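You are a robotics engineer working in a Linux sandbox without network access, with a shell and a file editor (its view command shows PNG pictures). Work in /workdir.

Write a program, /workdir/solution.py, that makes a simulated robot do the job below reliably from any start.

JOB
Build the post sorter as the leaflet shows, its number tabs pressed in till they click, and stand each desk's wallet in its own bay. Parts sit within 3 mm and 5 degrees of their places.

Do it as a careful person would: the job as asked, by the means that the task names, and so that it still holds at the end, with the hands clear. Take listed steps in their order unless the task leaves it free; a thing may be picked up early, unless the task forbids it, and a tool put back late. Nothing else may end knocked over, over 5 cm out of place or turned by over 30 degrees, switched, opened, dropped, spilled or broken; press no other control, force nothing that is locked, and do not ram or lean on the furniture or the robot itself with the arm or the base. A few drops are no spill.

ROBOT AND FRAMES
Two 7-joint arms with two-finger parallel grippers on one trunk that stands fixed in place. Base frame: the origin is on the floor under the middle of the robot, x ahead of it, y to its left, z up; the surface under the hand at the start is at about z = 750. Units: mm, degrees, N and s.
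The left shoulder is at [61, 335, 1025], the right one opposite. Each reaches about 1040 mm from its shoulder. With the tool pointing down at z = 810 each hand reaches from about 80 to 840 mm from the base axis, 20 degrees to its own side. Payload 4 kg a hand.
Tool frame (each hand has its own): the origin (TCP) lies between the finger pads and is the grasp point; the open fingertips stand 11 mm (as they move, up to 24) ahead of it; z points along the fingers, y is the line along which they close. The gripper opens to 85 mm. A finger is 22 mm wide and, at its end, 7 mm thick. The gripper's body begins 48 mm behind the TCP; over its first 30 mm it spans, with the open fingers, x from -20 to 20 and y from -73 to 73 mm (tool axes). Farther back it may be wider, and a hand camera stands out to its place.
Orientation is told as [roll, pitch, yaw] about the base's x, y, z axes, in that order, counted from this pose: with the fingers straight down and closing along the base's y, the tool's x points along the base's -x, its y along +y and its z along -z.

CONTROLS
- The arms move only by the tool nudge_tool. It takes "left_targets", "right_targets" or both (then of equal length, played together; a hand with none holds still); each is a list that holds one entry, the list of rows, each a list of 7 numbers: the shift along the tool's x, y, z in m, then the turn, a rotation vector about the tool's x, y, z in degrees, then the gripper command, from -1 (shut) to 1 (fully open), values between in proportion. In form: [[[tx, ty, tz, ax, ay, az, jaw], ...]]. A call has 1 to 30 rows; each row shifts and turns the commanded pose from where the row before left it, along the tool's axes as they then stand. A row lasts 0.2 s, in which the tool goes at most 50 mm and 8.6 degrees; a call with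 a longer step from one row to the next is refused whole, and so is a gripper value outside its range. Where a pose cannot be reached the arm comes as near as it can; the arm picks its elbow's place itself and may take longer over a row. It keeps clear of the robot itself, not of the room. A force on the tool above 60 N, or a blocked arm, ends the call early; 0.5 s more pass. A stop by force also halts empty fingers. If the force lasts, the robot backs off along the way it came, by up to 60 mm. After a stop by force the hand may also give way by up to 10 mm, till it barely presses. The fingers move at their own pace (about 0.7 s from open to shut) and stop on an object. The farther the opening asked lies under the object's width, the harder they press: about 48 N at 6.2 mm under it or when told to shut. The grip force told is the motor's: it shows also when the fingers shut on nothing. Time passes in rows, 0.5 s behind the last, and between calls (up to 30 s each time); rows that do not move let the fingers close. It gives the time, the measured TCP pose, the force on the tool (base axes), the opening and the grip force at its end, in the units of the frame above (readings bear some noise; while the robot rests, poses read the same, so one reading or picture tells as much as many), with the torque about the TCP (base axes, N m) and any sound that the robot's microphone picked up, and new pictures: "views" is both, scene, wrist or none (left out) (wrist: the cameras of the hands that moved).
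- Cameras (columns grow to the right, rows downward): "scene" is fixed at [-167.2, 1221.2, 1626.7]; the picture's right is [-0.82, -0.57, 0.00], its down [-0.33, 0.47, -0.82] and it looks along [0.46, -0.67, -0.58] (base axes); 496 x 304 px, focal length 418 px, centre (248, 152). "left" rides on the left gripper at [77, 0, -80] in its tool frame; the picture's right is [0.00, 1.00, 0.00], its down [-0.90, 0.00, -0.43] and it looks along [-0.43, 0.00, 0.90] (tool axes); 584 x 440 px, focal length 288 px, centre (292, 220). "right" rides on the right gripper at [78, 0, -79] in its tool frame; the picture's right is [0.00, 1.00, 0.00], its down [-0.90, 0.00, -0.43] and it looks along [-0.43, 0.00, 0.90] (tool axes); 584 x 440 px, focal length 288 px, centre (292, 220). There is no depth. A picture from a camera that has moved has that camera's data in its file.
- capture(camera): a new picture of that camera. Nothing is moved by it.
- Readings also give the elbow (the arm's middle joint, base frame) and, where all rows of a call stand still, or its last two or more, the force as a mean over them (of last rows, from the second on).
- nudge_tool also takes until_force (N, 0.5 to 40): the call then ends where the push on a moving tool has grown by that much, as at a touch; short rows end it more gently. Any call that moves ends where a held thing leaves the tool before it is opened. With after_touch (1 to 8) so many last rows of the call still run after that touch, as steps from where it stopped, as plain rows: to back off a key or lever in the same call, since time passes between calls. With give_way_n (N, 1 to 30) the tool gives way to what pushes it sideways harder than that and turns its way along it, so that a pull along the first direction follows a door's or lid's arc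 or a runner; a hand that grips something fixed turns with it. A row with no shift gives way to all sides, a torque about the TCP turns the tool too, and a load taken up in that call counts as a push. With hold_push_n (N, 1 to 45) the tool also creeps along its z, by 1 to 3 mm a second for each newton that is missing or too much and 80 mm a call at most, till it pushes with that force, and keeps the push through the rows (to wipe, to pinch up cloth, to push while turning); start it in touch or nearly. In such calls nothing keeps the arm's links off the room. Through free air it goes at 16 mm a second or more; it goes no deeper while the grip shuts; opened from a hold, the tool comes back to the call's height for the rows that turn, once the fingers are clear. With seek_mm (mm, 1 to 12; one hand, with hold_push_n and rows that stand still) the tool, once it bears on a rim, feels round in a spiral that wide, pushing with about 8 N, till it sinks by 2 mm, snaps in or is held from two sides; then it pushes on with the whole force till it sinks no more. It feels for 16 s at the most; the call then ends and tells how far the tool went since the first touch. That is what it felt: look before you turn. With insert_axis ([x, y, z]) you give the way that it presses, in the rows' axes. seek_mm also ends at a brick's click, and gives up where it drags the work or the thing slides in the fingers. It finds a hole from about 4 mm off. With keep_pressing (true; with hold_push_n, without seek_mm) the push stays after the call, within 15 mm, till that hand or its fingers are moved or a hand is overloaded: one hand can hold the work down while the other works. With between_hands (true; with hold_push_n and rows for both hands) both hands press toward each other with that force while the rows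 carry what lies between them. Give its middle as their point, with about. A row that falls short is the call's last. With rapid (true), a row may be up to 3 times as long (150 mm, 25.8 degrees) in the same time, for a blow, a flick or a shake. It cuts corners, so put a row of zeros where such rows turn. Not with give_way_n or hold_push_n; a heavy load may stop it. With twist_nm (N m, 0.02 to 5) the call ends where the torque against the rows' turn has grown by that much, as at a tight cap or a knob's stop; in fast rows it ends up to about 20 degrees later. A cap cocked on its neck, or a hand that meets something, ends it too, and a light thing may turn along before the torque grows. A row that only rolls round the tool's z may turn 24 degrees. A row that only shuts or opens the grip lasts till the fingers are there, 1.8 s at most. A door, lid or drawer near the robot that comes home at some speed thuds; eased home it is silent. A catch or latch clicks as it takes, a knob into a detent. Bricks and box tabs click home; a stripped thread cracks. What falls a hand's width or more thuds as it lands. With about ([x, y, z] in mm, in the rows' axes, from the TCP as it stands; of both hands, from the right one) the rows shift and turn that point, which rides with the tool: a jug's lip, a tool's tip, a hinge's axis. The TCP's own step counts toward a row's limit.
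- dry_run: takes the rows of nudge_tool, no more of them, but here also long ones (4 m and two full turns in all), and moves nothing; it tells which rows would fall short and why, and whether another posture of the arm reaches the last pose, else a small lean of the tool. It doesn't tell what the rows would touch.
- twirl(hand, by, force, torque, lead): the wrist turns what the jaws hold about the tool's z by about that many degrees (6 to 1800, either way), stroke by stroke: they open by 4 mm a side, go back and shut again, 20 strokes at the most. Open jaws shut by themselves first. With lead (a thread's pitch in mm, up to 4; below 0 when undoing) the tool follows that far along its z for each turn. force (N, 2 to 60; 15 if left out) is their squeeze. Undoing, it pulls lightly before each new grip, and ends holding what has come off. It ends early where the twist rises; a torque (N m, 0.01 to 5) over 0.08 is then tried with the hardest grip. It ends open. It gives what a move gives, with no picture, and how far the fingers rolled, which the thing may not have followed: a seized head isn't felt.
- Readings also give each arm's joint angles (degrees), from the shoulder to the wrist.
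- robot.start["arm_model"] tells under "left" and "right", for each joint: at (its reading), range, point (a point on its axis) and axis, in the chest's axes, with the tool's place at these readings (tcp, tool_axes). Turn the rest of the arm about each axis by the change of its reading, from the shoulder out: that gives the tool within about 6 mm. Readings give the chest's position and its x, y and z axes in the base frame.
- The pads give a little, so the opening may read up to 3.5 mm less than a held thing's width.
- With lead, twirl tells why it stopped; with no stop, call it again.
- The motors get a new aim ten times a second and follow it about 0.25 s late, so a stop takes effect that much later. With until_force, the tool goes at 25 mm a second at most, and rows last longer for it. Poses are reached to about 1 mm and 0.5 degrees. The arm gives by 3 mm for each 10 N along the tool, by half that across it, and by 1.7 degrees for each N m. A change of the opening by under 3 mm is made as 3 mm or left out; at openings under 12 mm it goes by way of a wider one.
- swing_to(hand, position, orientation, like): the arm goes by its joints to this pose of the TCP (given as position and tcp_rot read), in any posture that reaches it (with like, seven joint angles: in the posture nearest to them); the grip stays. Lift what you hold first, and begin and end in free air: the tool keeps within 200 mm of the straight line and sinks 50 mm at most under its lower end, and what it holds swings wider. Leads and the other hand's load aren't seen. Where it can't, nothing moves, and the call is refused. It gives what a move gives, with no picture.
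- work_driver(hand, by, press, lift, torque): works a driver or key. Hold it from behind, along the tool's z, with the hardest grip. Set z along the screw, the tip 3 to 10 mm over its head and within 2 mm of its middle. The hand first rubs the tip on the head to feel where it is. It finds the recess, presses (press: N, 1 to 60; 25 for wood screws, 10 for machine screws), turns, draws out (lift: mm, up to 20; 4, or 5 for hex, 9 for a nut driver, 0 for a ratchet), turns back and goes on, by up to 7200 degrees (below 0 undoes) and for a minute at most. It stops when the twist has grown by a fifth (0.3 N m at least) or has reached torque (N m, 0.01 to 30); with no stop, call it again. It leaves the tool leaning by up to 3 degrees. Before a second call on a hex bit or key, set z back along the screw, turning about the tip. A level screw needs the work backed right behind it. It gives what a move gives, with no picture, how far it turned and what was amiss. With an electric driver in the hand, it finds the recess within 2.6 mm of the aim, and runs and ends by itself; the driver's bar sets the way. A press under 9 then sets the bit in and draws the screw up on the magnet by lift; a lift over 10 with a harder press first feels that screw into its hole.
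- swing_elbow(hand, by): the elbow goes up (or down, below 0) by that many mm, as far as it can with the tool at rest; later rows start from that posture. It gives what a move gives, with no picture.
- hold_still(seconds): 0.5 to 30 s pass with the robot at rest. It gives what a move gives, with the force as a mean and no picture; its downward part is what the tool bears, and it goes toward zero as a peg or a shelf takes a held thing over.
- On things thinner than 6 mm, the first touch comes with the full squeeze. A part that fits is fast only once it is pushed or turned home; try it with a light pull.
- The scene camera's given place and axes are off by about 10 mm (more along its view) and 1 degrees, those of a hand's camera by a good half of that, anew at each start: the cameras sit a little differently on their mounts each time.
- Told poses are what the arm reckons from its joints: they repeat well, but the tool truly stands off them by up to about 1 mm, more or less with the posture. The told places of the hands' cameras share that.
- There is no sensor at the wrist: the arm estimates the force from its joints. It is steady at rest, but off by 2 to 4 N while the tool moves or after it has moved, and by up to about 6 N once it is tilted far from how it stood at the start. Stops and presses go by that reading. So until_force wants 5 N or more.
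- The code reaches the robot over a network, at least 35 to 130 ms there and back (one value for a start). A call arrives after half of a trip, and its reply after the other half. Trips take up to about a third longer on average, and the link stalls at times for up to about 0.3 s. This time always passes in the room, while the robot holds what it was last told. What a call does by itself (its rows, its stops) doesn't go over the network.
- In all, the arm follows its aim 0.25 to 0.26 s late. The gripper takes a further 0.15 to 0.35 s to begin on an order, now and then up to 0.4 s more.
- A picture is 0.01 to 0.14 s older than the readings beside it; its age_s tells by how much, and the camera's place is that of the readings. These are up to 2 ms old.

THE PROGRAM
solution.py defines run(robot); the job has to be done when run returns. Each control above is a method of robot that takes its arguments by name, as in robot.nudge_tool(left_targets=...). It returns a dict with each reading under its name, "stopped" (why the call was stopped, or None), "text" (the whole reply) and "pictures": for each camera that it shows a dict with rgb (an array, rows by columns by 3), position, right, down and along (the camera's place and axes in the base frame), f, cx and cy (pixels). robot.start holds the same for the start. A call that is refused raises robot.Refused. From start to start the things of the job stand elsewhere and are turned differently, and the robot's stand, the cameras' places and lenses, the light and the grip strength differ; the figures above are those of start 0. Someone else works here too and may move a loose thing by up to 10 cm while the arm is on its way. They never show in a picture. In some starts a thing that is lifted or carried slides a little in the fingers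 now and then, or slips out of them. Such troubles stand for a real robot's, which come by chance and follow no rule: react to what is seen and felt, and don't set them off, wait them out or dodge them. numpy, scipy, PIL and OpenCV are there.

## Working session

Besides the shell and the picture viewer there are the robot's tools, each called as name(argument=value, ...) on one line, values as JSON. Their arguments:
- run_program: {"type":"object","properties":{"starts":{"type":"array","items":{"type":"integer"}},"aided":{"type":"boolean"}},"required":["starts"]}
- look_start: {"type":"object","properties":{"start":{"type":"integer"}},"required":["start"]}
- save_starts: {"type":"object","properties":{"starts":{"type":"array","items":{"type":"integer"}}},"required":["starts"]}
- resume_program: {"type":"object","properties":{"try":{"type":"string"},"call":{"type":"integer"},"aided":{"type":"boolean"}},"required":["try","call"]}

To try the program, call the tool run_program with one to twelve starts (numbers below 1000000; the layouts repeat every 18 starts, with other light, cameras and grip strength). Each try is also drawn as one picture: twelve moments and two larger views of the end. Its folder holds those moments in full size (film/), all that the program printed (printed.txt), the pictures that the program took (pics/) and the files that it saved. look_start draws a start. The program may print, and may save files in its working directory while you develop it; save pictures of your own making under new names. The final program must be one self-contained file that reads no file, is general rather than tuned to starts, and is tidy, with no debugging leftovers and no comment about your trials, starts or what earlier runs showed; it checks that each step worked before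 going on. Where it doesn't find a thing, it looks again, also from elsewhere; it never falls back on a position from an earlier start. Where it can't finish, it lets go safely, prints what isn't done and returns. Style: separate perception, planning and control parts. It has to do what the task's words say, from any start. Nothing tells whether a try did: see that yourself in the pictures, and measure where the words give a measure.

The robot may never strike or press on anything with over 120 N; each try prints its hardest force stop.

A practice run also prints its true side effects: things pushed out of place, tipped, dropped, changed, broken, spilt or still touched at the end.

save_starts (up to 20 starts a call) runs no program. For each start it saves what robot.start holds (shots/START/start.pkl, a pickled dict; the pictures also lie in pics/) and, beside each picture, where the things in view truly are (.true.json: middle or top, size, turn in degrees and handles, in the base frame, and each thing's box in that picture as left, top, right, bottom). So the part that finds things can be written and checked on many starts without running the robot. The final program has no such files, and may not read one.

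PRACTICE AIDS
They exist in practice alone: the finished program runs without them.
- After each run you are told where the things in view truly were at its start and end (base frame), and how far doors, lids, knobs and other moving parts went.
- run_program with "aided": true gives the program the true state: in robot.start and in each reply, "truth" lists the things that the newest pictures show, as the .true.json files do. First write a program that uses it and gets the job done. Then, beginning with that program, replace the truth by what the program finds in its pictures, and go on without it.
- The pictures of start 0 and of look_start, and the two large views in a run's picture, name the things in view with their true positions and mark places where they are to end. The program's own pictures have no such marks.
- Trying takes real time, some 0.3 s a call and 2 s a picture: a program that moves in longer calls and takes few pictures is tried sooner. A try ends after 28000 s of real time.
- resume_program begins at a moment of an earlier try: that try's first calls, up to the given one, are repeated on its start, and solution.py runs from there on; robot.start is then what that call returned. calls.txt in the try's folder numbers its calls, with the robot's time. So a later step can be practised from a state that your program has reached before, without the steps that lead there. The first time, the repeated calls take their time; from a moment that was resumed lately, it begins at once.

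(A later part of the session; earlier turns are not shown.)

run_program(starts=[82,83,84,85,86,87,88,89,90,91,92,93])

```text
start 82: the program ran to its end; ended at 1136 s after 654 calls; force stops 0; side effects: none; picture: runs/034_start82/film.png
truly, at the start (base frame, mm): sorter base middle [443.0, 341.0, 766.0], turned -81.0 degrees; bay divider middle [456.0, 750.0, 809.0], turned -75.0 degrees; end wall middle [465.0, 718.0, 809.0], turned -75.0 degrees; bay divider middle [473.0, 686.0, 809.0], turned -75.0 degrees; bay divider middle [482.0, 654.0, 809.0], turned -75.0 degrees; end wall middle [490.0, 622.0, 809.0], turned -75.0 degrees; bay divider middle [499.0, 590.0, 809.0], turned -75.0 degrees; bay divider middle [507.0, 558.0, 809.0], turned -75.0 degrees; comb rail middle [299.0, 628.0, 763.0], turned -98.0 degrees; red post wallet middle [583.0, 38.0, 811.0], turned -73.0 degrees; orange post wallet middle [605.0, -35.0, 811.0], turned -73.0 degrees; yellow post wallet middle [550.0, 147.0, 811.0], turned -73.0 degrees; green post wallet middle [594.0, 1.0, 811.0], turned -73.0 degrees; blue post wallet middle [561.0, 110.0, 811.0], turned -73.0 degrees; purple post wallet middle [572.0, 74.0, 811.0], turned -73.0 degrees; red number tab middle [604.0, -132.0, 757.0], turned 109.0 degrees
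truly, at the end (base frame, mm): sorter base middle [443.0, 341.0, 766.0], turned -81.0 degrees; bay divider middle [451.0, 427.0, 811.0], turned -81.0 degrees; end wall middle [445.0, 469.0, 811.0], turned -81.0 degrees; bay divider middle [464.0, 345.0, 811.0], turned -81.0 degrees; bay divider middle [457.0, 386.0, 811.0], turned -81.0 degrees; end wall middle [483.0, 220.0, 811.0], turned -81.0 degrees; bay divider middle [470.0, 303.0, 811.0], turned -81.0 degrees; bay divider middle [477.0, 261.0, 811.0], turned -81.0 degrees; comb rail middle [546.0, 357.0, 862.0], turned -81.0 degrees; red post wallet middle [433.0, 446.0, 827.0], turned -81.0 degrees; orange post wallet middle [441.0, 404.0, 827.0], turned -81.0 degrees; yellow post wallet middle [447.0, 363.0, 827.0], turned -81.0 degrees; green post wallet middle [453.0, 321.0, 827.0], turned -81.0 degrees; blue post wallet middle [459.0, 280.0, 827.0], turned -81.0 degrees; purple post wallet middle [466.0, 238.0, 827.0], turned -81.0 degrees; red number tab middle [320.0, 429.0, 777.0], turned 99.0 degrees
The sorter is built and filled.

start 83: the program ran to its end; ended at 1080 s after 592 calls; force stops 0; side effects: none; picture: runs/034_start83/film.png
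truly, at the start (base frame, mm): sorter base middle [442.0, 248.0, 766.0], turned -96.0 degrees; bay divider middle [511.0, 666.0, 809.0], turned -112.0 degrees; end wall middle [498.0, 636.0, 809.0], turned -112.0 degrees; bay divider middle [486.0, 605.0, 809.0], turned -112.0 degrees; bay divider middle [474.0, 574.0, 809.0], turned -112.0 degrees; end wall middle [461.0, 544.0, 809.0], turned -112.0 degrees; bay divider middle [449.0, 513.0, 809.0], turned -112.0 degrees; bay divider middle [437.0, 483.0, 809.0], turned -112.0 degrees; comb rail middle [247.0, 567.0, 763.0], turned 79.0 degrees; red post wallet middle [544.0, -86.0, 811.0], turned -66.0 degrees; orange post wallet middle [574.0, -156.0, 811.0], turned -66.0 degrees; yellow post wallet middle [497.0, 18.0, 811.0], turned -66.0 degrees; green post wallet middle [559.0, -121.0, 811.0], turned -66.0 degrees; blue post wallet middle [513.0, -17.0, 811.0], turned -66.0 degrees; purple post wallet middle [528.0, -51.0, 811.0], turned -66.0 degrees; red number tab middle [232.0, -70.0, 757.0], turned 38.0 degrees
truly, at the end (base frame, mm): sorter base middle [442.0, 248.0, 766.0], turned -96.0 degrees; bay divider middle [471.0, 330.0, 811.0], turned -96.0 degrees; end wall middle [475.0, 372.0, 811.0], turned -96.0 degrees; bay divider middle [463.0, 247.0, 811.0], turned -96.0 degrees; bay divider middle [467.0, 288.0, 811.0], turned -95.0 degrees; end wall middle [451.0, 121.0, 811.0], turned -96.0 degrees; bay divider middle [459.0, 205.0, 811.0], turned -96.0 degrees; bay divider middle [455.0, 163.0, 811.0], turned -96.0 degrees; comb rail middle [545.0, 238.0, 862.0], turned 84.0 degrees; red post wallet middle [460.0, 352.0, 827.0], turned -96.0 degrees; orange post wallet middle [456.0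, 311.0, 827.0], turned -95.0 degrees; yellow post wallet middle [451.0, 268.0, 827.0], turned -95.0 degrees; green post wallet middle [449.0, 227.0, 827.0], turned -96.0 degrees; blue post wallet middle [443.0, 185.0, 827.0], turned -96.0 degrees; purple post wallet middle [440.0, 144.0, 827.0], turned -96.0 degrees; red number tab middle [345.0, 363.0, 777.0], turned -96.0 degrees
The sorter is built and filled.

start 84: the program ran to its end; ended at 998 s after 606 calls; force stops 0; side effects: none; picture: runs/034_start84/film.png
truly, at the start (base frame, mm): sorter base middle [554.0, 271.0, 766.0], turned -94.0 degrees; bay divider middle [618.0, 707.0, 809.0], turned -109.0 degrees; end wall middle [608.0, 675.0, 809.0], turned -109.0 degrees; bay divider middle [597.0, 644.0, 809.0], turned -109.0 degrees; bay divider middle [587.0, 613.0, 809.0], turned -109.0 degrees; end wall middle [576.0, 582.0, 809.0], turned -109.0 degrees; bay divider middle [565.0, 550.0, 809.0], turned -109.0 degrees; bay divider middle [555.0, 519.0, 809.0], turned -109.0 degrees; comb rail middle [407.0, 487.0, 763.0], turned 86.0 degrees; red post wallet middle [598.0, -77.0, 811.0], turned -81.0 degrees; orange post wallet middle [609.0, -152.0, 811.0], turned -81.0 degrees; yellow post wallet middle [580.0, 36.0, 811.0], turned -81.0 degrees; green post wallet middle [603.0, -115.0, 811.0], turned -81.0 degrees; blue post wallet middle [586.0, -2.0, 811.0], turned -81.0 degrees; purple post wallet middle [592.0, -39.0, 811.0], turned -81.0 degrees; red number tab middle [311.0, -47.0, 757.0], turned 171.0 degrees
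truly, at the end (base frame, mm): sorter base middle [554.0, 271.0, 766.0], turned -94.0 degrees; bay divider middle [580.0, 354.0, 811.0], turned -94.0 degrees; end wall middle [583.0, 396.0, 811.0], turned -93.0 degrees; bay divider middle [577.0, 312.0, 811.0], turned -93.0 degrees; bay divider middle [575.0, 270.0, 811.0], turned -94.0 degrees; end wall middle [567.0, 144.0, 811.0], turned -94.0 degrees; bay divider middle [572.0, 228.0, 811.0], turned -94.0 degrees; bay divider middle [569.0, 186.0, 811.0], turned -94.0 degrees; comb rail middle [657.0, 265.0, 862.0], turned 86.0 degrees; red post wallet middle [567.0, 375.0, 827.0], turned -94.0 degrees; orange post wallet middle [564.0, 333.0, 827.0], turned -93.0 degrees; yellow post wallet middle [561.0, 291.0, 827.0], turned -93.0 degrees; green post wallet middle [559.0, 250.0, 827.0], turned -93.0 degrees; blue post wallet middle [557.0, 208.0, 827.0], turned -94.0 degrees; purple post wallet middle [553.0, 166.0, 827.0], turned -93.0 degrees; red number tab middle [453.0, 383.0, 777.0], turned 86.0 degrees
The sorter is built and filled.

start 85: the program ran to its end; ended at 1495 s after 976 calls; force stops 0; side effects: none; picture: runs/034_start85/film.png
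truly, at the start (base frame, mm): sorter base middle [460.0, 236.0, 766.0], turned -9.0 degrees; bay divider middle [599.0, 607.0, 809.0], turned -72.0 degrees; end wall middle [609.0, 576.0, 809.0], turned -72.0 degrees; bay divider middle [619.0, 544.0, 809.0], turned -72.0 degrees; bay divider middle [629.0, 513.0, 809.0], turned -72.0 degrees; end wall middle [639.0, 481.0, 809.0], turned -72.0 degrees; bay divider middle [650.0, 450.0, 809.0], turned -72.0 degrees; bay divider middle [660.0, 419.0, 809.0], turned -72.0 degrees; comb rail middle [440.0, 594.0, 763.0], turned 76.0 degrees; red post wallet middle [547.0, -134.0, 811.0], turned -98.0 degrees; orange post wallet middle [537.0, -209.0, 811.0], turned -98.0 degrees; yellow post wallet middle [562.0, -21.0, 811.0], turned -98.0 degrees; green post wallet middle [542.0, -171.0, 811.0], turned -98.0 degrees; blue post wallet middle [557.0, -58.0, 811.0], turned -98.0 degrees; purple post wallet middle [552.0, -96.0, 811.0], turned -98.0 degrees; red number tab middle [351.0, 75.0, 757.0], turned -92.0 degrees
truly, at the end (base frame, mm): sorter base middle [460.0, 236.0, 766.0], turned -9.0 degrees; bay divider middle [422.0, 263.0, 811.0], turned -9.0 degrees; end wall middle [339.0, 276.0, 811.0], turned -9.0 degrees; bay divider middle [546.0, 243.0, 811.0], turned -9.0 degrees; bay divider middle [463.0, 256.0, 811.0], turned -9.0 degrees; end wall middle [588.0, 237.0, 811.0], turned -9.0 degrees; bay divider middle [505.0, 250.0, 811.0], turned -9.0 degrees; bay divider middle [380.0, 269.0, 811.0], turned -9.0 degrees; comb rail middle [476.0, 338.0, 862.0], turned -9.0 degrees; red post wallet middle [358.0, 257.0, 827.0], turned -9.0 degrees; orange post wallet middle [399.0, 252.0, 827.0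], turned -9.0 degrees; yellow post wallet middle [440.0, 244.0, 827.0], turned -9.0 degrees; green post wallet middle [481.0, 238.0, 827.0], turned -9.0 degrees; blue post wallet middle [553.0, -76.0, 828.0], turned -98.0 degrees; purple post wallet middle [551.0, -100.0, 811.0], turned -98.0 degrees; red number tab middle [339.0, 146.0, 777.0], turned 171.0 degrees
purple tab: the purple tab slipped out of the fingers
blue wallet: the blue wallet slipped out of the fingers
blue wallet: the rack of wallets is no longer found
blue wallet: the rack of wallets is no longer found
purple wallet: the purple wallet is not where it was
purple wallet: the rack of wallets is no longer found
purple wallet: the rack of wallets is no longer found
blue wallet: the rack of wallets is no longer found
blue wallet: the rack of wallets is no longer found
blue wallet: the rack of wallets is no longer found
purple wallet: the rack of wallets is no longer found
purple wallet: the rack of wallets is no longer found
purple wallet: the rack of wallets is no longer found
blue wallet: the rack of wallets is no longer found
blue wallet: the rack of wallets is no longer found
blue wallet: the rack of wallets is no longer found
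purple wallet: the rack of wallets is no longer found
purple wallet: the rack of wallets is no longer found
purple wallet: the rack of wallets is no longer found
blue wallet: the blue wallet is not where it was
blue wallet: the rack of wallets is no longer found
blue wallet: the rack of wallets is no longer found
purple wallet: the fingers met something on their way to the purple wallet
purple wallet: the rack of wallets is no longer found
purple wallet: the rack of wallets is no longer found
blue wallet: the rack of wallets is no longer found
blue wallet: the rack of wallets is no longer found
blue wallet: the rack of wallets is no longer found
purple wallet: the rack of wallets is no longer found
purple wallet: the rack of wallets is no longer found
purple wallet: the rack of wallets is no longer found
blue wallet: the rack of wallets is no longer found
blue wallet: the rack of wallets is no longer found
blue wallet: the rack of wallets is no longer found
purple wallet: the rack of wallets is no longer found
purple wallet: the rack of wallets is no longer found
purple wallet: the rack of wallets is no longer found
Not in place: blue wallet, purple wallet.

start 86: the program ran to its end; ended at 1275 s after 718 calls; force stops 0; side effects: none; picture: runs/034_start86/film.png
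truly, at the start (base frame, mm): sorter base middle [596.0, 281.0, 766.0], turned 79.0 degrees; bay divider middle [656.0, 673.0, 809.0], turned -97.0 degrees; end wall middle [652.0, 640.0, 809.0], turned -97.0 degrees; bay divider middle [648.0, 608.0, 809.0], turned -97.0 degrees; bay divider middle [644.0, 575.0, 809.0], turned -97.0 degrees; end wall middle [639.0, 542.0, 809.0], turned -97.0 degrees; bay divider middle [635.0, 510.0, 809.0], turned -97.0 degrees; bay divider middle [631.0, 477.0, 809.0], turned -97.0 degrees; comb rail middle [442.0, 637.0, 763.0], turned 92.0 degrees; red post wallet middle [595.0, -36.0, 811.0], turned -88.0 degrees; orange post wallet middle [597.0, -112.0, 811.0], turned -88.0 degrees; yellow post wallet middle [592.0, 77.0, 811.0], turned -88.0 degrees; green post wallet middle [596.0, -74.0, 811.0], turned -88.0 degrees; blue post wallet middle [593.0, 40.0, 811.0], turned -88.0 degrees; purple post wallet middle [594.0, 2.0, 811.0], turned -88.0 degrees; red number tab middle [343.0, 47.0, 757.0], turned 122.0 degrees
truly, at the end (base frame, mm): sorter base middle [596.0, 280.0, 766.0], turned 79.0 degrees; bay divider middle [560.0, 202.0, 811.0], turned 79.0 degrees; end wall middle [552.0, 161.0, 811.0], turned 79.0 degrees; bay divider middle [568.0, 243.0, 811.0], turned 79.0 degrees; bay divider middle [585.0, 326.0, 811.0], turned 79.0 degrees; end wall middle [601.0, 408.0, 811.0], turned 79.0 degrees; bay divider middle [577.0, 284.0, 811.0], turned 79.0 degrees; bay divider middle [593.0, 367.0, 811.0], turned 79.0 degrees; comb rail middle [495.0, 301.0, 862.0], turned 79.0 degrees; red post wallet middle [570.0, 179.0, 827.0], turned -101.0 degrees; orange post wallet middle [578.0, 220.0, 827.0], turned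 -101.0 degrees; yellow post wallet middle [585.0, 261.0, 827.0], turned -101.0 degrees; green post wallet middle [594.0, 302.0, 827.0], turned -101.0 degrees; blue post wallet middle [604.0, 344.0, 827.0], turned -102.0 degrees; purple post wallet middle [611.0, 384.0, 827.0], turned -102.0 degrees; red number tab middle [682.0, 156.0, 777.0], turned 79.0 degrees
divider 5: the divider 5 slipped out of the fingers
green wallet: the green wallet slipped out of the fingers
The sorter is built and filled.

start 87: the program ran to its end; ended at 1254 s after 702 calls; force stops 0; side effects: none; picture: runs/034_start87/film.png
truly, at the start (base frame, mm): sorter base middle [472.0, 252.0, 766.0], turned -95.0 degrees; bay divider middle [550.0, 666.0, 809.0], turned -117.0 degrees; end wall middle [535.0, 637.0, 809.0], turned -117.0 degrees; bay divider middle [520.0, 608.0, 809.0], turned -117.0 degrees; bay divider middle [504.0, 578.0, 809.0], turned -117.0 degrees; end wall middle [489.0, 549.0, 809.0], turned -117.0 degrees; bay divider middle [474.0, 520.0, 809.0], turned -117.0 degrees; bay divider middle [459.0, 490.0, 809.0], turned -117.0 degrees; comb rail middle [300.0, 689.0, 763.0], turned 104.0 degrees; red post wallet middle [540.0, -74.0, 811.0], turned -83.0 degrees; orange post wallet middle [549.0, -149.0, 811.0], turned -83.0 degrees; yellow post wallet middle [527.0, 39.0, 811.0], turned -83.0 degrees; green post wallet middle [544.0, -112.0, 811.0], turned -83.0 degrees; blue post wallet middle [531.0, 2.0, 811.0], turned -83.0 degrees; purple post wallet middle [535.0, -36.0, 811.0], turned -83.0 degrees; red number tab middle [325.0, -224.0, 757.0], turned 26.0 degrees
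truly, at the end (base frame, mm): sorter base middle [473.0, 252.0, 766.0], turned -95.0 degrees; bay divider middle [500.0, 334.0, 811.0], turned -95.0 degrees; end wall middle [504.0, 376.0, 811.0], turned -95.0 degrees; bay divider middle [497.0, 293.0, 811.0], turned -95.0 degrees; bay divider middle [493.0, 251.0, 811.0], turned -95.0 degrees; end wall middle [483.0, 125.0, 811.0], turned -95.0 degrees; bay divider middle [490.0, 209.0, 811.0], turned -95.0 degrees; bay divider middle [486.0, 167.0, 811.0], turned -95.0 degrees; comb rail middle [575.0, 244.0, 862.0], turned 85.0 degrees; red post wallet middle [488.0, 356.0, 827.0], turned -94.0 degrees; orange post wallet middle [485.0, 315.0, 827.0], turned -95.0 degrees; yellow post wallet middle [481.0, 273.0, 827.0], turned -95.0 degrees; green post wallet middle [478.0, 231.0, 827.0], turned -95.0 degrees; blue post wallet middle [474.0, 189.0, 827.0], turned -95.0 degrees; purple post wallet middle [471.0, 147.0, 827.0], turned -94.0 degrees; red number tab middle [373.0, 366.0, 777.0], turned 85.0 degrees
blue tab: the blue tab slipped out of the fingers
The sorter is built and filled.

start 88: the program ran to its end; ended at 1165 s after 685 calls; force stops 0; side effects: none; picture: runs/034_start88/film.png
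truly, at the start (base frame, mm): sorter base middle [578.0, 288.0, 766.0], turned -175.0 degrees; bay divider middle [616.0, 683.0, 809.0], turned -87.0 degrees; end wall middle [618.0, 650.0, 809.0], turned -87.0 degrees; bay divider middle [619.0, 617.0, 809.0], turned -87.0 degrees; bay divider middle [621.0, 584.0, 809.0], turned -87.0 degrees; end wall middle [623.0, 551.0, 809.0], turned -87.0 degrees; bay divider middle [624.0, 518.0, 809.0], turned -87.0 degrees; bay divider middle [626.0, 485.0, 809.0], turned -87.0 degrees; comb rail middle [487.0, 634.0, 763.0], turned -85.0 degrees; red post wallet middle [693.0, -60.0, 811.0], turned -94.0 degrees; orange post wallet middle [688.0, -135.0, 811.0], turned -94.0 degrees; yellow post wallet middle [701.0, 54.0, 811.0], turned -94.0 degrees; green post wallet middle [690.0, -98.0, 811.0], turned -94.0 degrees; blue post wallet middle [698.0, 16.0, 811.0], turned -94.0 degrees; purple post wallet middle [696.0, -22.0, 811.0], turned -94.0 degrees; red number tab middle [348.0, 187.0, 757.0], turned 132.0 degrees
truly, at the end (base frame, mm): sorter base middle [577.0, 288.0, 766.0], turned -175.0 degrees; bay divider middle [580.0, 267.0, 811.0], turned -175.0 degrees; bay divider middle [538.0, 263.0, 811.0], turned -175.0 degrees; bay divider middle [621.0, 272.0, 811.0], turned -174.0 degrees; end wall middle [454.0, 256.0, 811.0], turned -175.0 degrees; bay divider middle [663.0, 276.0, 811.0], turned -175.0 degrees; bay divider middle [496.0, 259.0, 811.0], turned -175.0 degrees; comb rail middle [588.0, 186.0, 862.0], turned 6.0 degrees; red post wallet middle [682.0, 291.0, 827.0], turned -174.0 degrees; orange post wallet middle [640.0, 289.0, 827.0], turned -175.0 degrees; yellow post wallet middle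 [598.0, 283.0, 827.0], turned -174.0 degrees; green post wallet middle [556.0, 280.0, 827.0], turned -175.0 degrees; blue post wallet middle [515.0, 275.0, 827.0], turned -175.0 degrees; purple post wallet middle [473.0, 271.0, 827.0], turned -174.0 degrees; orange number tab middle [630.0, 401.0, 777.0], turned 5.0 degrees; yellow number tab middle [588.0, 397.0, 777.0], turned 5.0 degrees
red tab: the red tab is not where it was
The sorter is built and filled.

start 89: the program ran to its end; ended at 333 s after 188 calls; force stops 0; side effects: none; picture: runs/034_start89/film.png
truly, at the start (base frame, mm): sorter base middle [580.0, 255.0, 766.0], turned 11.0 degrees; bay divider middle [574.0, 669.0, 809.0], turned -72.0 degrees; end wall middle [584.0, 637.0, 809.0], turned -72.0 degrees; bay divider middle [595.0, 606.0, 809.0], turned -72.0 degrees; bay divider middle [605.0, 575.0, 809.0], turned -72.0 degrees; end wall middle [615.0, 543.0, 809.0], turned -72.0 degrees; bay divider middle [626.0, 512.0, 809.0], turned -72.0 degrees; bay divider middle [636.0, 481.0, 809.0], turned -72.0 degrees; comb rail middle [405.0, 541.0, 763.0], turned 84.0 degrees; red post wallet middle [672.0, -58.0, 811.0], turned -99.0 degrees; orange post wallet middle [661.0, -133.0, 811.0], turned -99.0 degrees; yellow post wallet middle [690.0, 55.0, 811.0], turned -99.0 degrees; green post wallet middle [667.0, -96.0, 811.0], turned -99.0 degrees; blue post wallet middle [684.0, 17.0, 811.0], turned -99.0 degrees; purple post wallet middle [678.0, -20.0, 811.0], turned -99.0 degrees; red number tab middle [366.0, -100.0, 757.0], turned -117.0 degrees
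truly, at the end (base frame, mm): sorter base middle [580.0, 255.0, 766.0], turned 11.0 degrees; bay divider middle [574.0, 669.0, 809.0], turned -72.0 degrees; end wall middle [453.0, 250.0, 811.0], turned 11.0 degrees; bay divider middle [595.0, 606.0, 809.0], turned -72.0 degrees; bay divider middle [604.0, 579.0, 809.0], turned -72.0 degrees; end wall middle [610.0, 561.0, 814.0], turned -72.0 degrees; bay divider middle [626.0, 512.0, 809.0], turned -72.0 degrees; bay divider middle [636.0, 481.0, 809.0], turned -72.0 degrees; comb rail middle [405.0, 541.0, 763.0], turned 84.0 degrees; red post wallet middle [672.0, -58.0, 811.0], turned -99.0 degrees; orange post wallet middle [661.0, -133.0, 811.0], turned -99.0 degrees; yellow post wallet middle [690.0, 55.0, 811.0], turned -99.0 degrees; green post wallet middle [667.0, -96.0, 811.0], turned -99.0 degrees; blue post wallet middle [684.0, 17.0, 811.0], turned -99.0 degrees; purple post wallet middle [678.0, -20.0, 811.0], turned -99.0 degrees; red number tab middle [366.0, -100.0, 757.0], turned -117.0 degrees
left end wall: the left end wall slipped out of the fingers
right end wall: the right end wall slipped out of the fingers
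right end wall: the right end wall is not where it was
right end wall: the fingers did not shut on the right end wall
right end wall: the fingers did not shut on the right end wall
right end wall: the fingers did not shut on the right end wall
right end wall: the fingers did not shut on the right end wall
right end wall: the fingers did not shut on the right end wall
right end wall: the fingers did not shut on the right end wall
right end wall: the fingers did not shut on the right end wall
Stopped: the next step needs the right end wall in its place
Not in place: right end wall, divider 1, divider 2, divider 3, divider 4, divider 5, rail, red tab, orange tab, yellow tab, green tab, blue tab, purple tab, red wallet, orange wallet, yellow wallet, green wallet, blue wallet, purple wallet.

start 90: the program ran to its end; ended at 1151 s after 651 calls; force stops 0; side effects: none; picture: runs/034_start90/film.png
truly, at the start (base frame, mm): sorter base middle [463.0, 272.0, 766.0], turned -96.0 degrees; bay divider middle [543.0, 659.0, 809.0], turned -109.0 degrees; end wall middle [532.0, 628.0, 809.0], turned -109.0 degrees; bay divider middle [521.0, 597.0, 809.0], turned -109.0 degrees; bay divider middle [510.0, 566.0, 809.0], turned -109.0 degrees; end wall middle [500.0, 534.0, 809.0], turned -109.0 degrees; bay divider middle [489.0, 503.0, 809.0], turned -109.0 degrees; bay divider middle [478.0, 472.0, 809.0], turned -109.0 degrees; comb rail middle [305.0, 543.0, 763.0], turned -91.0 degrees; red post wallet middle [518.0, -39.0, 811.0], turned -93.0 degrees; orange post wallet middle [514.0, -115.0, 811.0], turned -93.0 degrees; yellow post wallet middle [525.0, 75.0, 811.0], turned -93.0 degrees; green post wallet middle [516.0, -77.0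, 811.0], turned -93.0 degrees; blue post wallet middle [522.0, 37.0, 811.0], turned -93.0 degrees; purple post wallet middle [520.0, -1.0, 811.0], turned -93.0 degrees; red number tab middle [435.0, -204.0, 757.0], turned -156.0 degrees
truly, at the end (base frame, mm): sorter base middle [463.0, 272.0, 766.0], turned -96.0 degrees; bay divider middle [492.0, 353.0, 811.0], turned -96.0 degrees; end wall middle [497.0, 395.0, 811.0], turned -96.0 degrees; bay divider middle [488.0, 311.0, 811.0], turned -96.0 degrees; bay divider middle [479.0, 228.0, 811.0], turned -96.0 degrees; end wall middle [471.0, 144.0, 811.0], turned -96.0 degrees; bay divider middle [484.0, 270.0, 811.0], turned -96.0 degrees; bay divider middle [475.0, 186.0, 811.0], turned -96.0 degrees; comb rail middle [566.0, 261.0, 862.0], turned -96.0 degrees; red post wallet middle [481.0, 375.0, 827.0], turned -96.0 degrees; orange post wallet middle [476.0, 334.0, 827.0], turned -96.0 degrees; yellow post wallet middle [472.0, 292.0, 827.0], turned -96.0 degrees; green post wallet middle [468.0, 250.0, 827.0], turned -96.0 degrees; blue post wallet middle [462.0, 208.0, 827.0], turned -96.0 degrees; purple post wallet middle [458.0, 166.0, 827.0], turned -96.0 degrees; red number tab middle [367.0, 387.0, 777.0], turned 84.0 degrees
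orange tab: the orange tab is not where it was
purple tab: the fingertips did not come down on the purple tab
The sorter is built and filled.

start 91: the program ran to its end; ended at 648 s after 410 calls; force stops 0; side effects: none; picture: runs/034_start91/film.png
truly, at the start (base frame, mm): sorter base middle [590.0, 360.0, 766.0], turned -86.0 degrees; bay divider middle [590.0, 787.0, 809.0], turned -111.0 degrees; end wall middle [578.0, 756.0, 809.0], turned -111.0 degrees; bay divider middle [566.0, 726.0, 809.0], turned -111.0 degrees; bay divider middle [554.0, 695.0, 809.0], turned -111.0 degrees; end wall middle [542.0, 664.0, 809.0], turned -111.0 degrees; bay divider middle [530.0, 634.0, 809.0], turned -111.0 degrees; bay divider middle [518.0, 603.0, 809.0], turned -111.0 degrees; comb rail middle [351.0, 635.0, 763.0], turned -97.0 degrees; red post wallet middle [611.0, 56.0, 811.0], turned -88.0 degrees; orange post wallet middle [613.0, -20.0, 811.0], turned -88.0 degrees; yellow post wallet middle [608.0, 170.0, 811.0], turned -88.0 degrees; green post wallet middle [612.0, 18.0, 811.0], turned -88.0 degrees; blue post wallet middle [609.0, 132.0, 811.0], turned -88.0 degrees; purple post wallet middle [610.0, 94.0, 811.0], turned -88.0 degrees; red number tab middle [381.0, 16.0, 757.0], turned -95.0 degrees
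truly, at the end (base frame, mm): sorter base middle [590.0, 360.0, 766.0], turned -86.0 degrees; bay divider middle [608.0, 403.0, 811.0], turned -86.0 degrees; end wall middle [602.0, 487.0, 811.0], turned -86.0 degrees; bay divider middle [605.0, 445.0, 811.0], turned -86.0 degrees; bay divider middle [537.0, 664.0, 807.0], turned -113.0 degrees; end wall middle [621.0, 236.0, 811.0], turned -86.0 degrees; bay divider middle [528.0, 629.0, 810.0], turned -111.0 degrees; bay divider middle [518.0, 602.0, 809.0], turned -111.0 degrees; comb rail middle [351.0, 635.0, 763.0], turned -97.0 degrees; red post wallet middle [611.0, 56.0, 811.0], turned -88.0 degrees; orange post wallet middle [613.0, -20.0, 811.0], turned -88.0 degrees; yellow post wallet middle [608.0, 170.0, 811.0], turned -88.0 degrees; green post wallet middle [612.0, 18.0, 811.0], turned -88.0 degrees; blue post wallet middle [609.0, 132.0, 811.0], turned -88.0 degrees; purple post wallet middle [610.0, 94.0, 811.0], turned -88.0 degrees; red number tab middle [381.0, 16.0, 757.0], turned -95.0 degrees
divider 3: the divider 3 slipped out of the fingers
divider 3: the rack of walls is no longer found
divider 3: the rack of walls is no longer found
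divider 4: the fingers did not shut on the divider 4
divider 4: there is no way to carry the divider 4
divider 4: there is no way to carry the divider 4
divider 5: there is no way to carry the divider 5
divider 5: there is no way to carry the divider 5
divider 5: the rack of walls is no longer found
divider 3: the divider 3 is not where it was
divider 3: the fingers did not shut on the divider 3
divider 3: the fingers did not shut on the divider 3
divider 4: there is no way to carry the divider 4
divider 4: there is no way to carry the divider 4
divider 4: there is no way to carry the divider 4
divider 5: there is no way to carry the divider 5
divider 5: there is no way to carry the divider 5
divider 5: there is no way to carry the divider 5
divider 3: the fingers did not shut on the divider 3
divider 3: the fingers did not shut on the divider 3
divider 3: the fingers did not shut on the divider 3
divider 4: there is no way to carry the divider 4
divider 4: there is no way to carry the divider 4
divider 4: there is no way to carry the divider 4
divider 5: there is no way to carry the divider 5
divider 5: there is no way to carry the divider 5
divider 5: there is no way to carry the divider 5
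Stopped: the next step needs the divider 3 in its place
Not in place: divider 3, divider 4, divider 5, rail, red tab, orange tab, yellow tab, green tab, blue tab, purple tab, red wallet, orange wallet, yellow wallet, green wallet, blue wallet, purple wallet.

start 92: the program ran to its end; ended at 1191 s after 670 calls; force stops 0; side effects: none; picture: runs/034_start92/film.png
truly, at the start (base frame, mm): sorter base middle [416.0, 463.0, 766.0], turned -87.0 degrees; bay divider middle [383.0, 907.0, 809.0], turned -85.0 degrees; end wall middle [386.0, 875.0, 809.0], turned -85.0 degrees; bay divider middle [388.0, 842.0, 809.0], turned -85.0 degrees; bay divider middle [391.0, 809.0, 809.0], turned -85.0 degrees; end wall middle [394.0, 776.0, 809.0], turned -85.0 degrees; bay divider middle [396.0, 743.0, 809.0], turned -85.0 degrees; bay divider middle [399.0, 710.0, 809.0], turned -85.0 degrees; comb rail middle [224.0, 741.0, 763.0], turned 94.0 degrees; red post wallet middle [519.0, 150.0, 811.0], turned -79.0 degrees; orange post wallet middle [534.0, 76.0, 811.0], turned -79.0 degrees; yellow post wallet middle [497.0, 262.0, 811.0], turned -79.0 degrees; green post wallet middle [526.0, 113.0, 811.0], turned -79.0 degrees; blue post wallet middle [504.0, 225.0, 811.0], turned -79.0 degrees; purple post wallet middle [512.0, 187.0, 811.0], turned -79.0 degrees; red number tab middle [493.0, -2.0, 757.0], turned -146.0 degrees
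truly, at the end (base frame, mm): sorter base middle [415.0, 464.0, 766.0], turned -88.0 degrees; bay divider middle [433.0, 549.0, 811.0], turned -87.0 degrees; end wall middle [431.0, 591.0, 811.0], turned -87.0 degrees; bay divider middle [436.0, 465.0, 811.0], turned -87.0 degrees; bay divider middle [434.0, 507.0, 811.0], turned -87.0 degrees; end wall middle [442.0, 339.0, 811.0], turned -87.0 degrees; bay divider middle [438.0, 423.0, 811.0], turned -87.0 degrees; bay divider middle [440.0, 381.0, 811.0], turned -87.0 degrees; comb rail middle [519.0, 469.0, 862.0], turned 92.0 degrees; red post wallet middle [417.0, 568.0, 827.0], turned -87.0 degrees; orange post wallet middle [420.0, 526.0, 827.0], turned -87.0 degrees; yellow post wallet middle [422.0, 485.0, 827.0], turned -87.0 degrees; green post wallet middle [425.0, 443.0, 827.0], turned -87.0 degrees; blue post wallet middle [426.0, 401.0, 827.0], turned -87.0 degrees; purple post wallet middle [428.0, 360.0, 827.0], turned -87.0 degrees; red number tab middle [303.0, 564.0, 777.0], turned -88.0 degrees
The sorter is built and filled.

start 93: the program ran to its end; ended at 1279 s after 687 calls; force stops 0; side effects: none; picture: runs/034_start93/film.png
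truly, at the start (base frame, mm): sorter base middle [531.0, 320.0, 766.0], turned -84.0 degrees; bay divider middle [529.0, 761.0, 809.0], turned -67.0 degrees; end wall middle [542.0, 730.0, 809.0], turned -67.0 degrees; bay divider middle [555.0, 700.0, 809.0], turned -67.0 degrees; bay divider middle [568.0, 670.0, 809.0], turned -67.0 degrees; end wall middle [581.0, 639.0, 809.0], turned -67.0 degrees; bay divider middle [594.0, 609.0, 809.0], turned -67.0 degrees; bay divider middle [607.0, 579.0, 809.0], turned -67.0 degrees; comb rail middle [393.0, 644.0, 763.0], turned 91.0 degrees; red post wallet middle [622.0, 22.0, 811.0], turned -91.0 degrees; orange post wallet middle [620.0, -54.0, 811.0], turned -91.0 degrees; yellow post wallet middle [624.0, 136.0, 811.0], turned -91.0 degrees; green post wallet middle [621.0, -16.0, 811.0], turned -91.0 degrees; blue post wallet middle [623.0, 98.0, 811.0], turned -91.0 degrees; purple post wallet middle [622.0, 60.0, 811.0], turned -91.0 degrees; red number tab middle [328.0, 167.0, 757.0], turned 128.0 degrees
truly, at the end (base frame, mm): sorter base middle [531.0, 320.0, 766.0], turned -84.0 degrees; end wall middle [539.0, 447.0, 811.0], turned -84.0 degrees; bay divider middle [552.0, 322.0, 811.0], turned -84.0 degrees; end wall middle [565.0, 196.0, 811.0], turned -84.0 degrees; bay divider middle [556.0, 280.0, 811.0], turned -84.0 degrees; bay divider middle [561.0, 238.0, 811.0], turned -84.0 degrees; comb rail middle [634.0, 331.0, 862.0], turned 96.0 degrees; red post wallet middle [527.0, 425.0, 827.0], turned -84.0 degrees; orange post wallet middle [531.0, 383.0, 827.0], turned -84.0 degrees; yellow post wallet middle [535.0, 340.0, 827.0], turned -84.0 degrees; green post wallet middle [539.0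, 301.0, 827.0], turned -84.0 degrees; blue post wallet middle [545.0, 258.0, 827.0], turned -84.0 degrees; purple post wallet middle [548.0, 216.0, 827.0], turned -84.0 degrees; red number tab middle [413.0, 413.0, 777.0], turned 96.0 degrees; orange number tab middle [417.0, 371.0, 777.0], turned 96.0 degrees; yellow number tab middle [422.0, 330.0, 777.0], turned 96.0 degrees
orange tab: there is no way to take the orange tab
orange tab: there is no way to take the orange tab
orange tab: there is no way to take the orange tab
The sorter is built and filled.
```

```bash
cd /workdir && ls && wc -l src/*.py
```

```text
build.sh
data
dev
e1.py
e2.py
e3.py
e4.py
e5.py
e6.py
ed.py
pics
runs
shots
solution.py
solution_030_plain.py.bak
src
src_028
src_029
src_029pre
src_030
src_034
start0
v
   124 src/00_head.py
   240 src/10_shapes.py
   268 src/20_perception.py
   191 src/22_tabs.py
   130 src/30_kinematics.py
   339 src/32_planning.py
   351 src/40_control.py
   273 src/45_scout.py
   259 src/50_job.py
  2175 total
```

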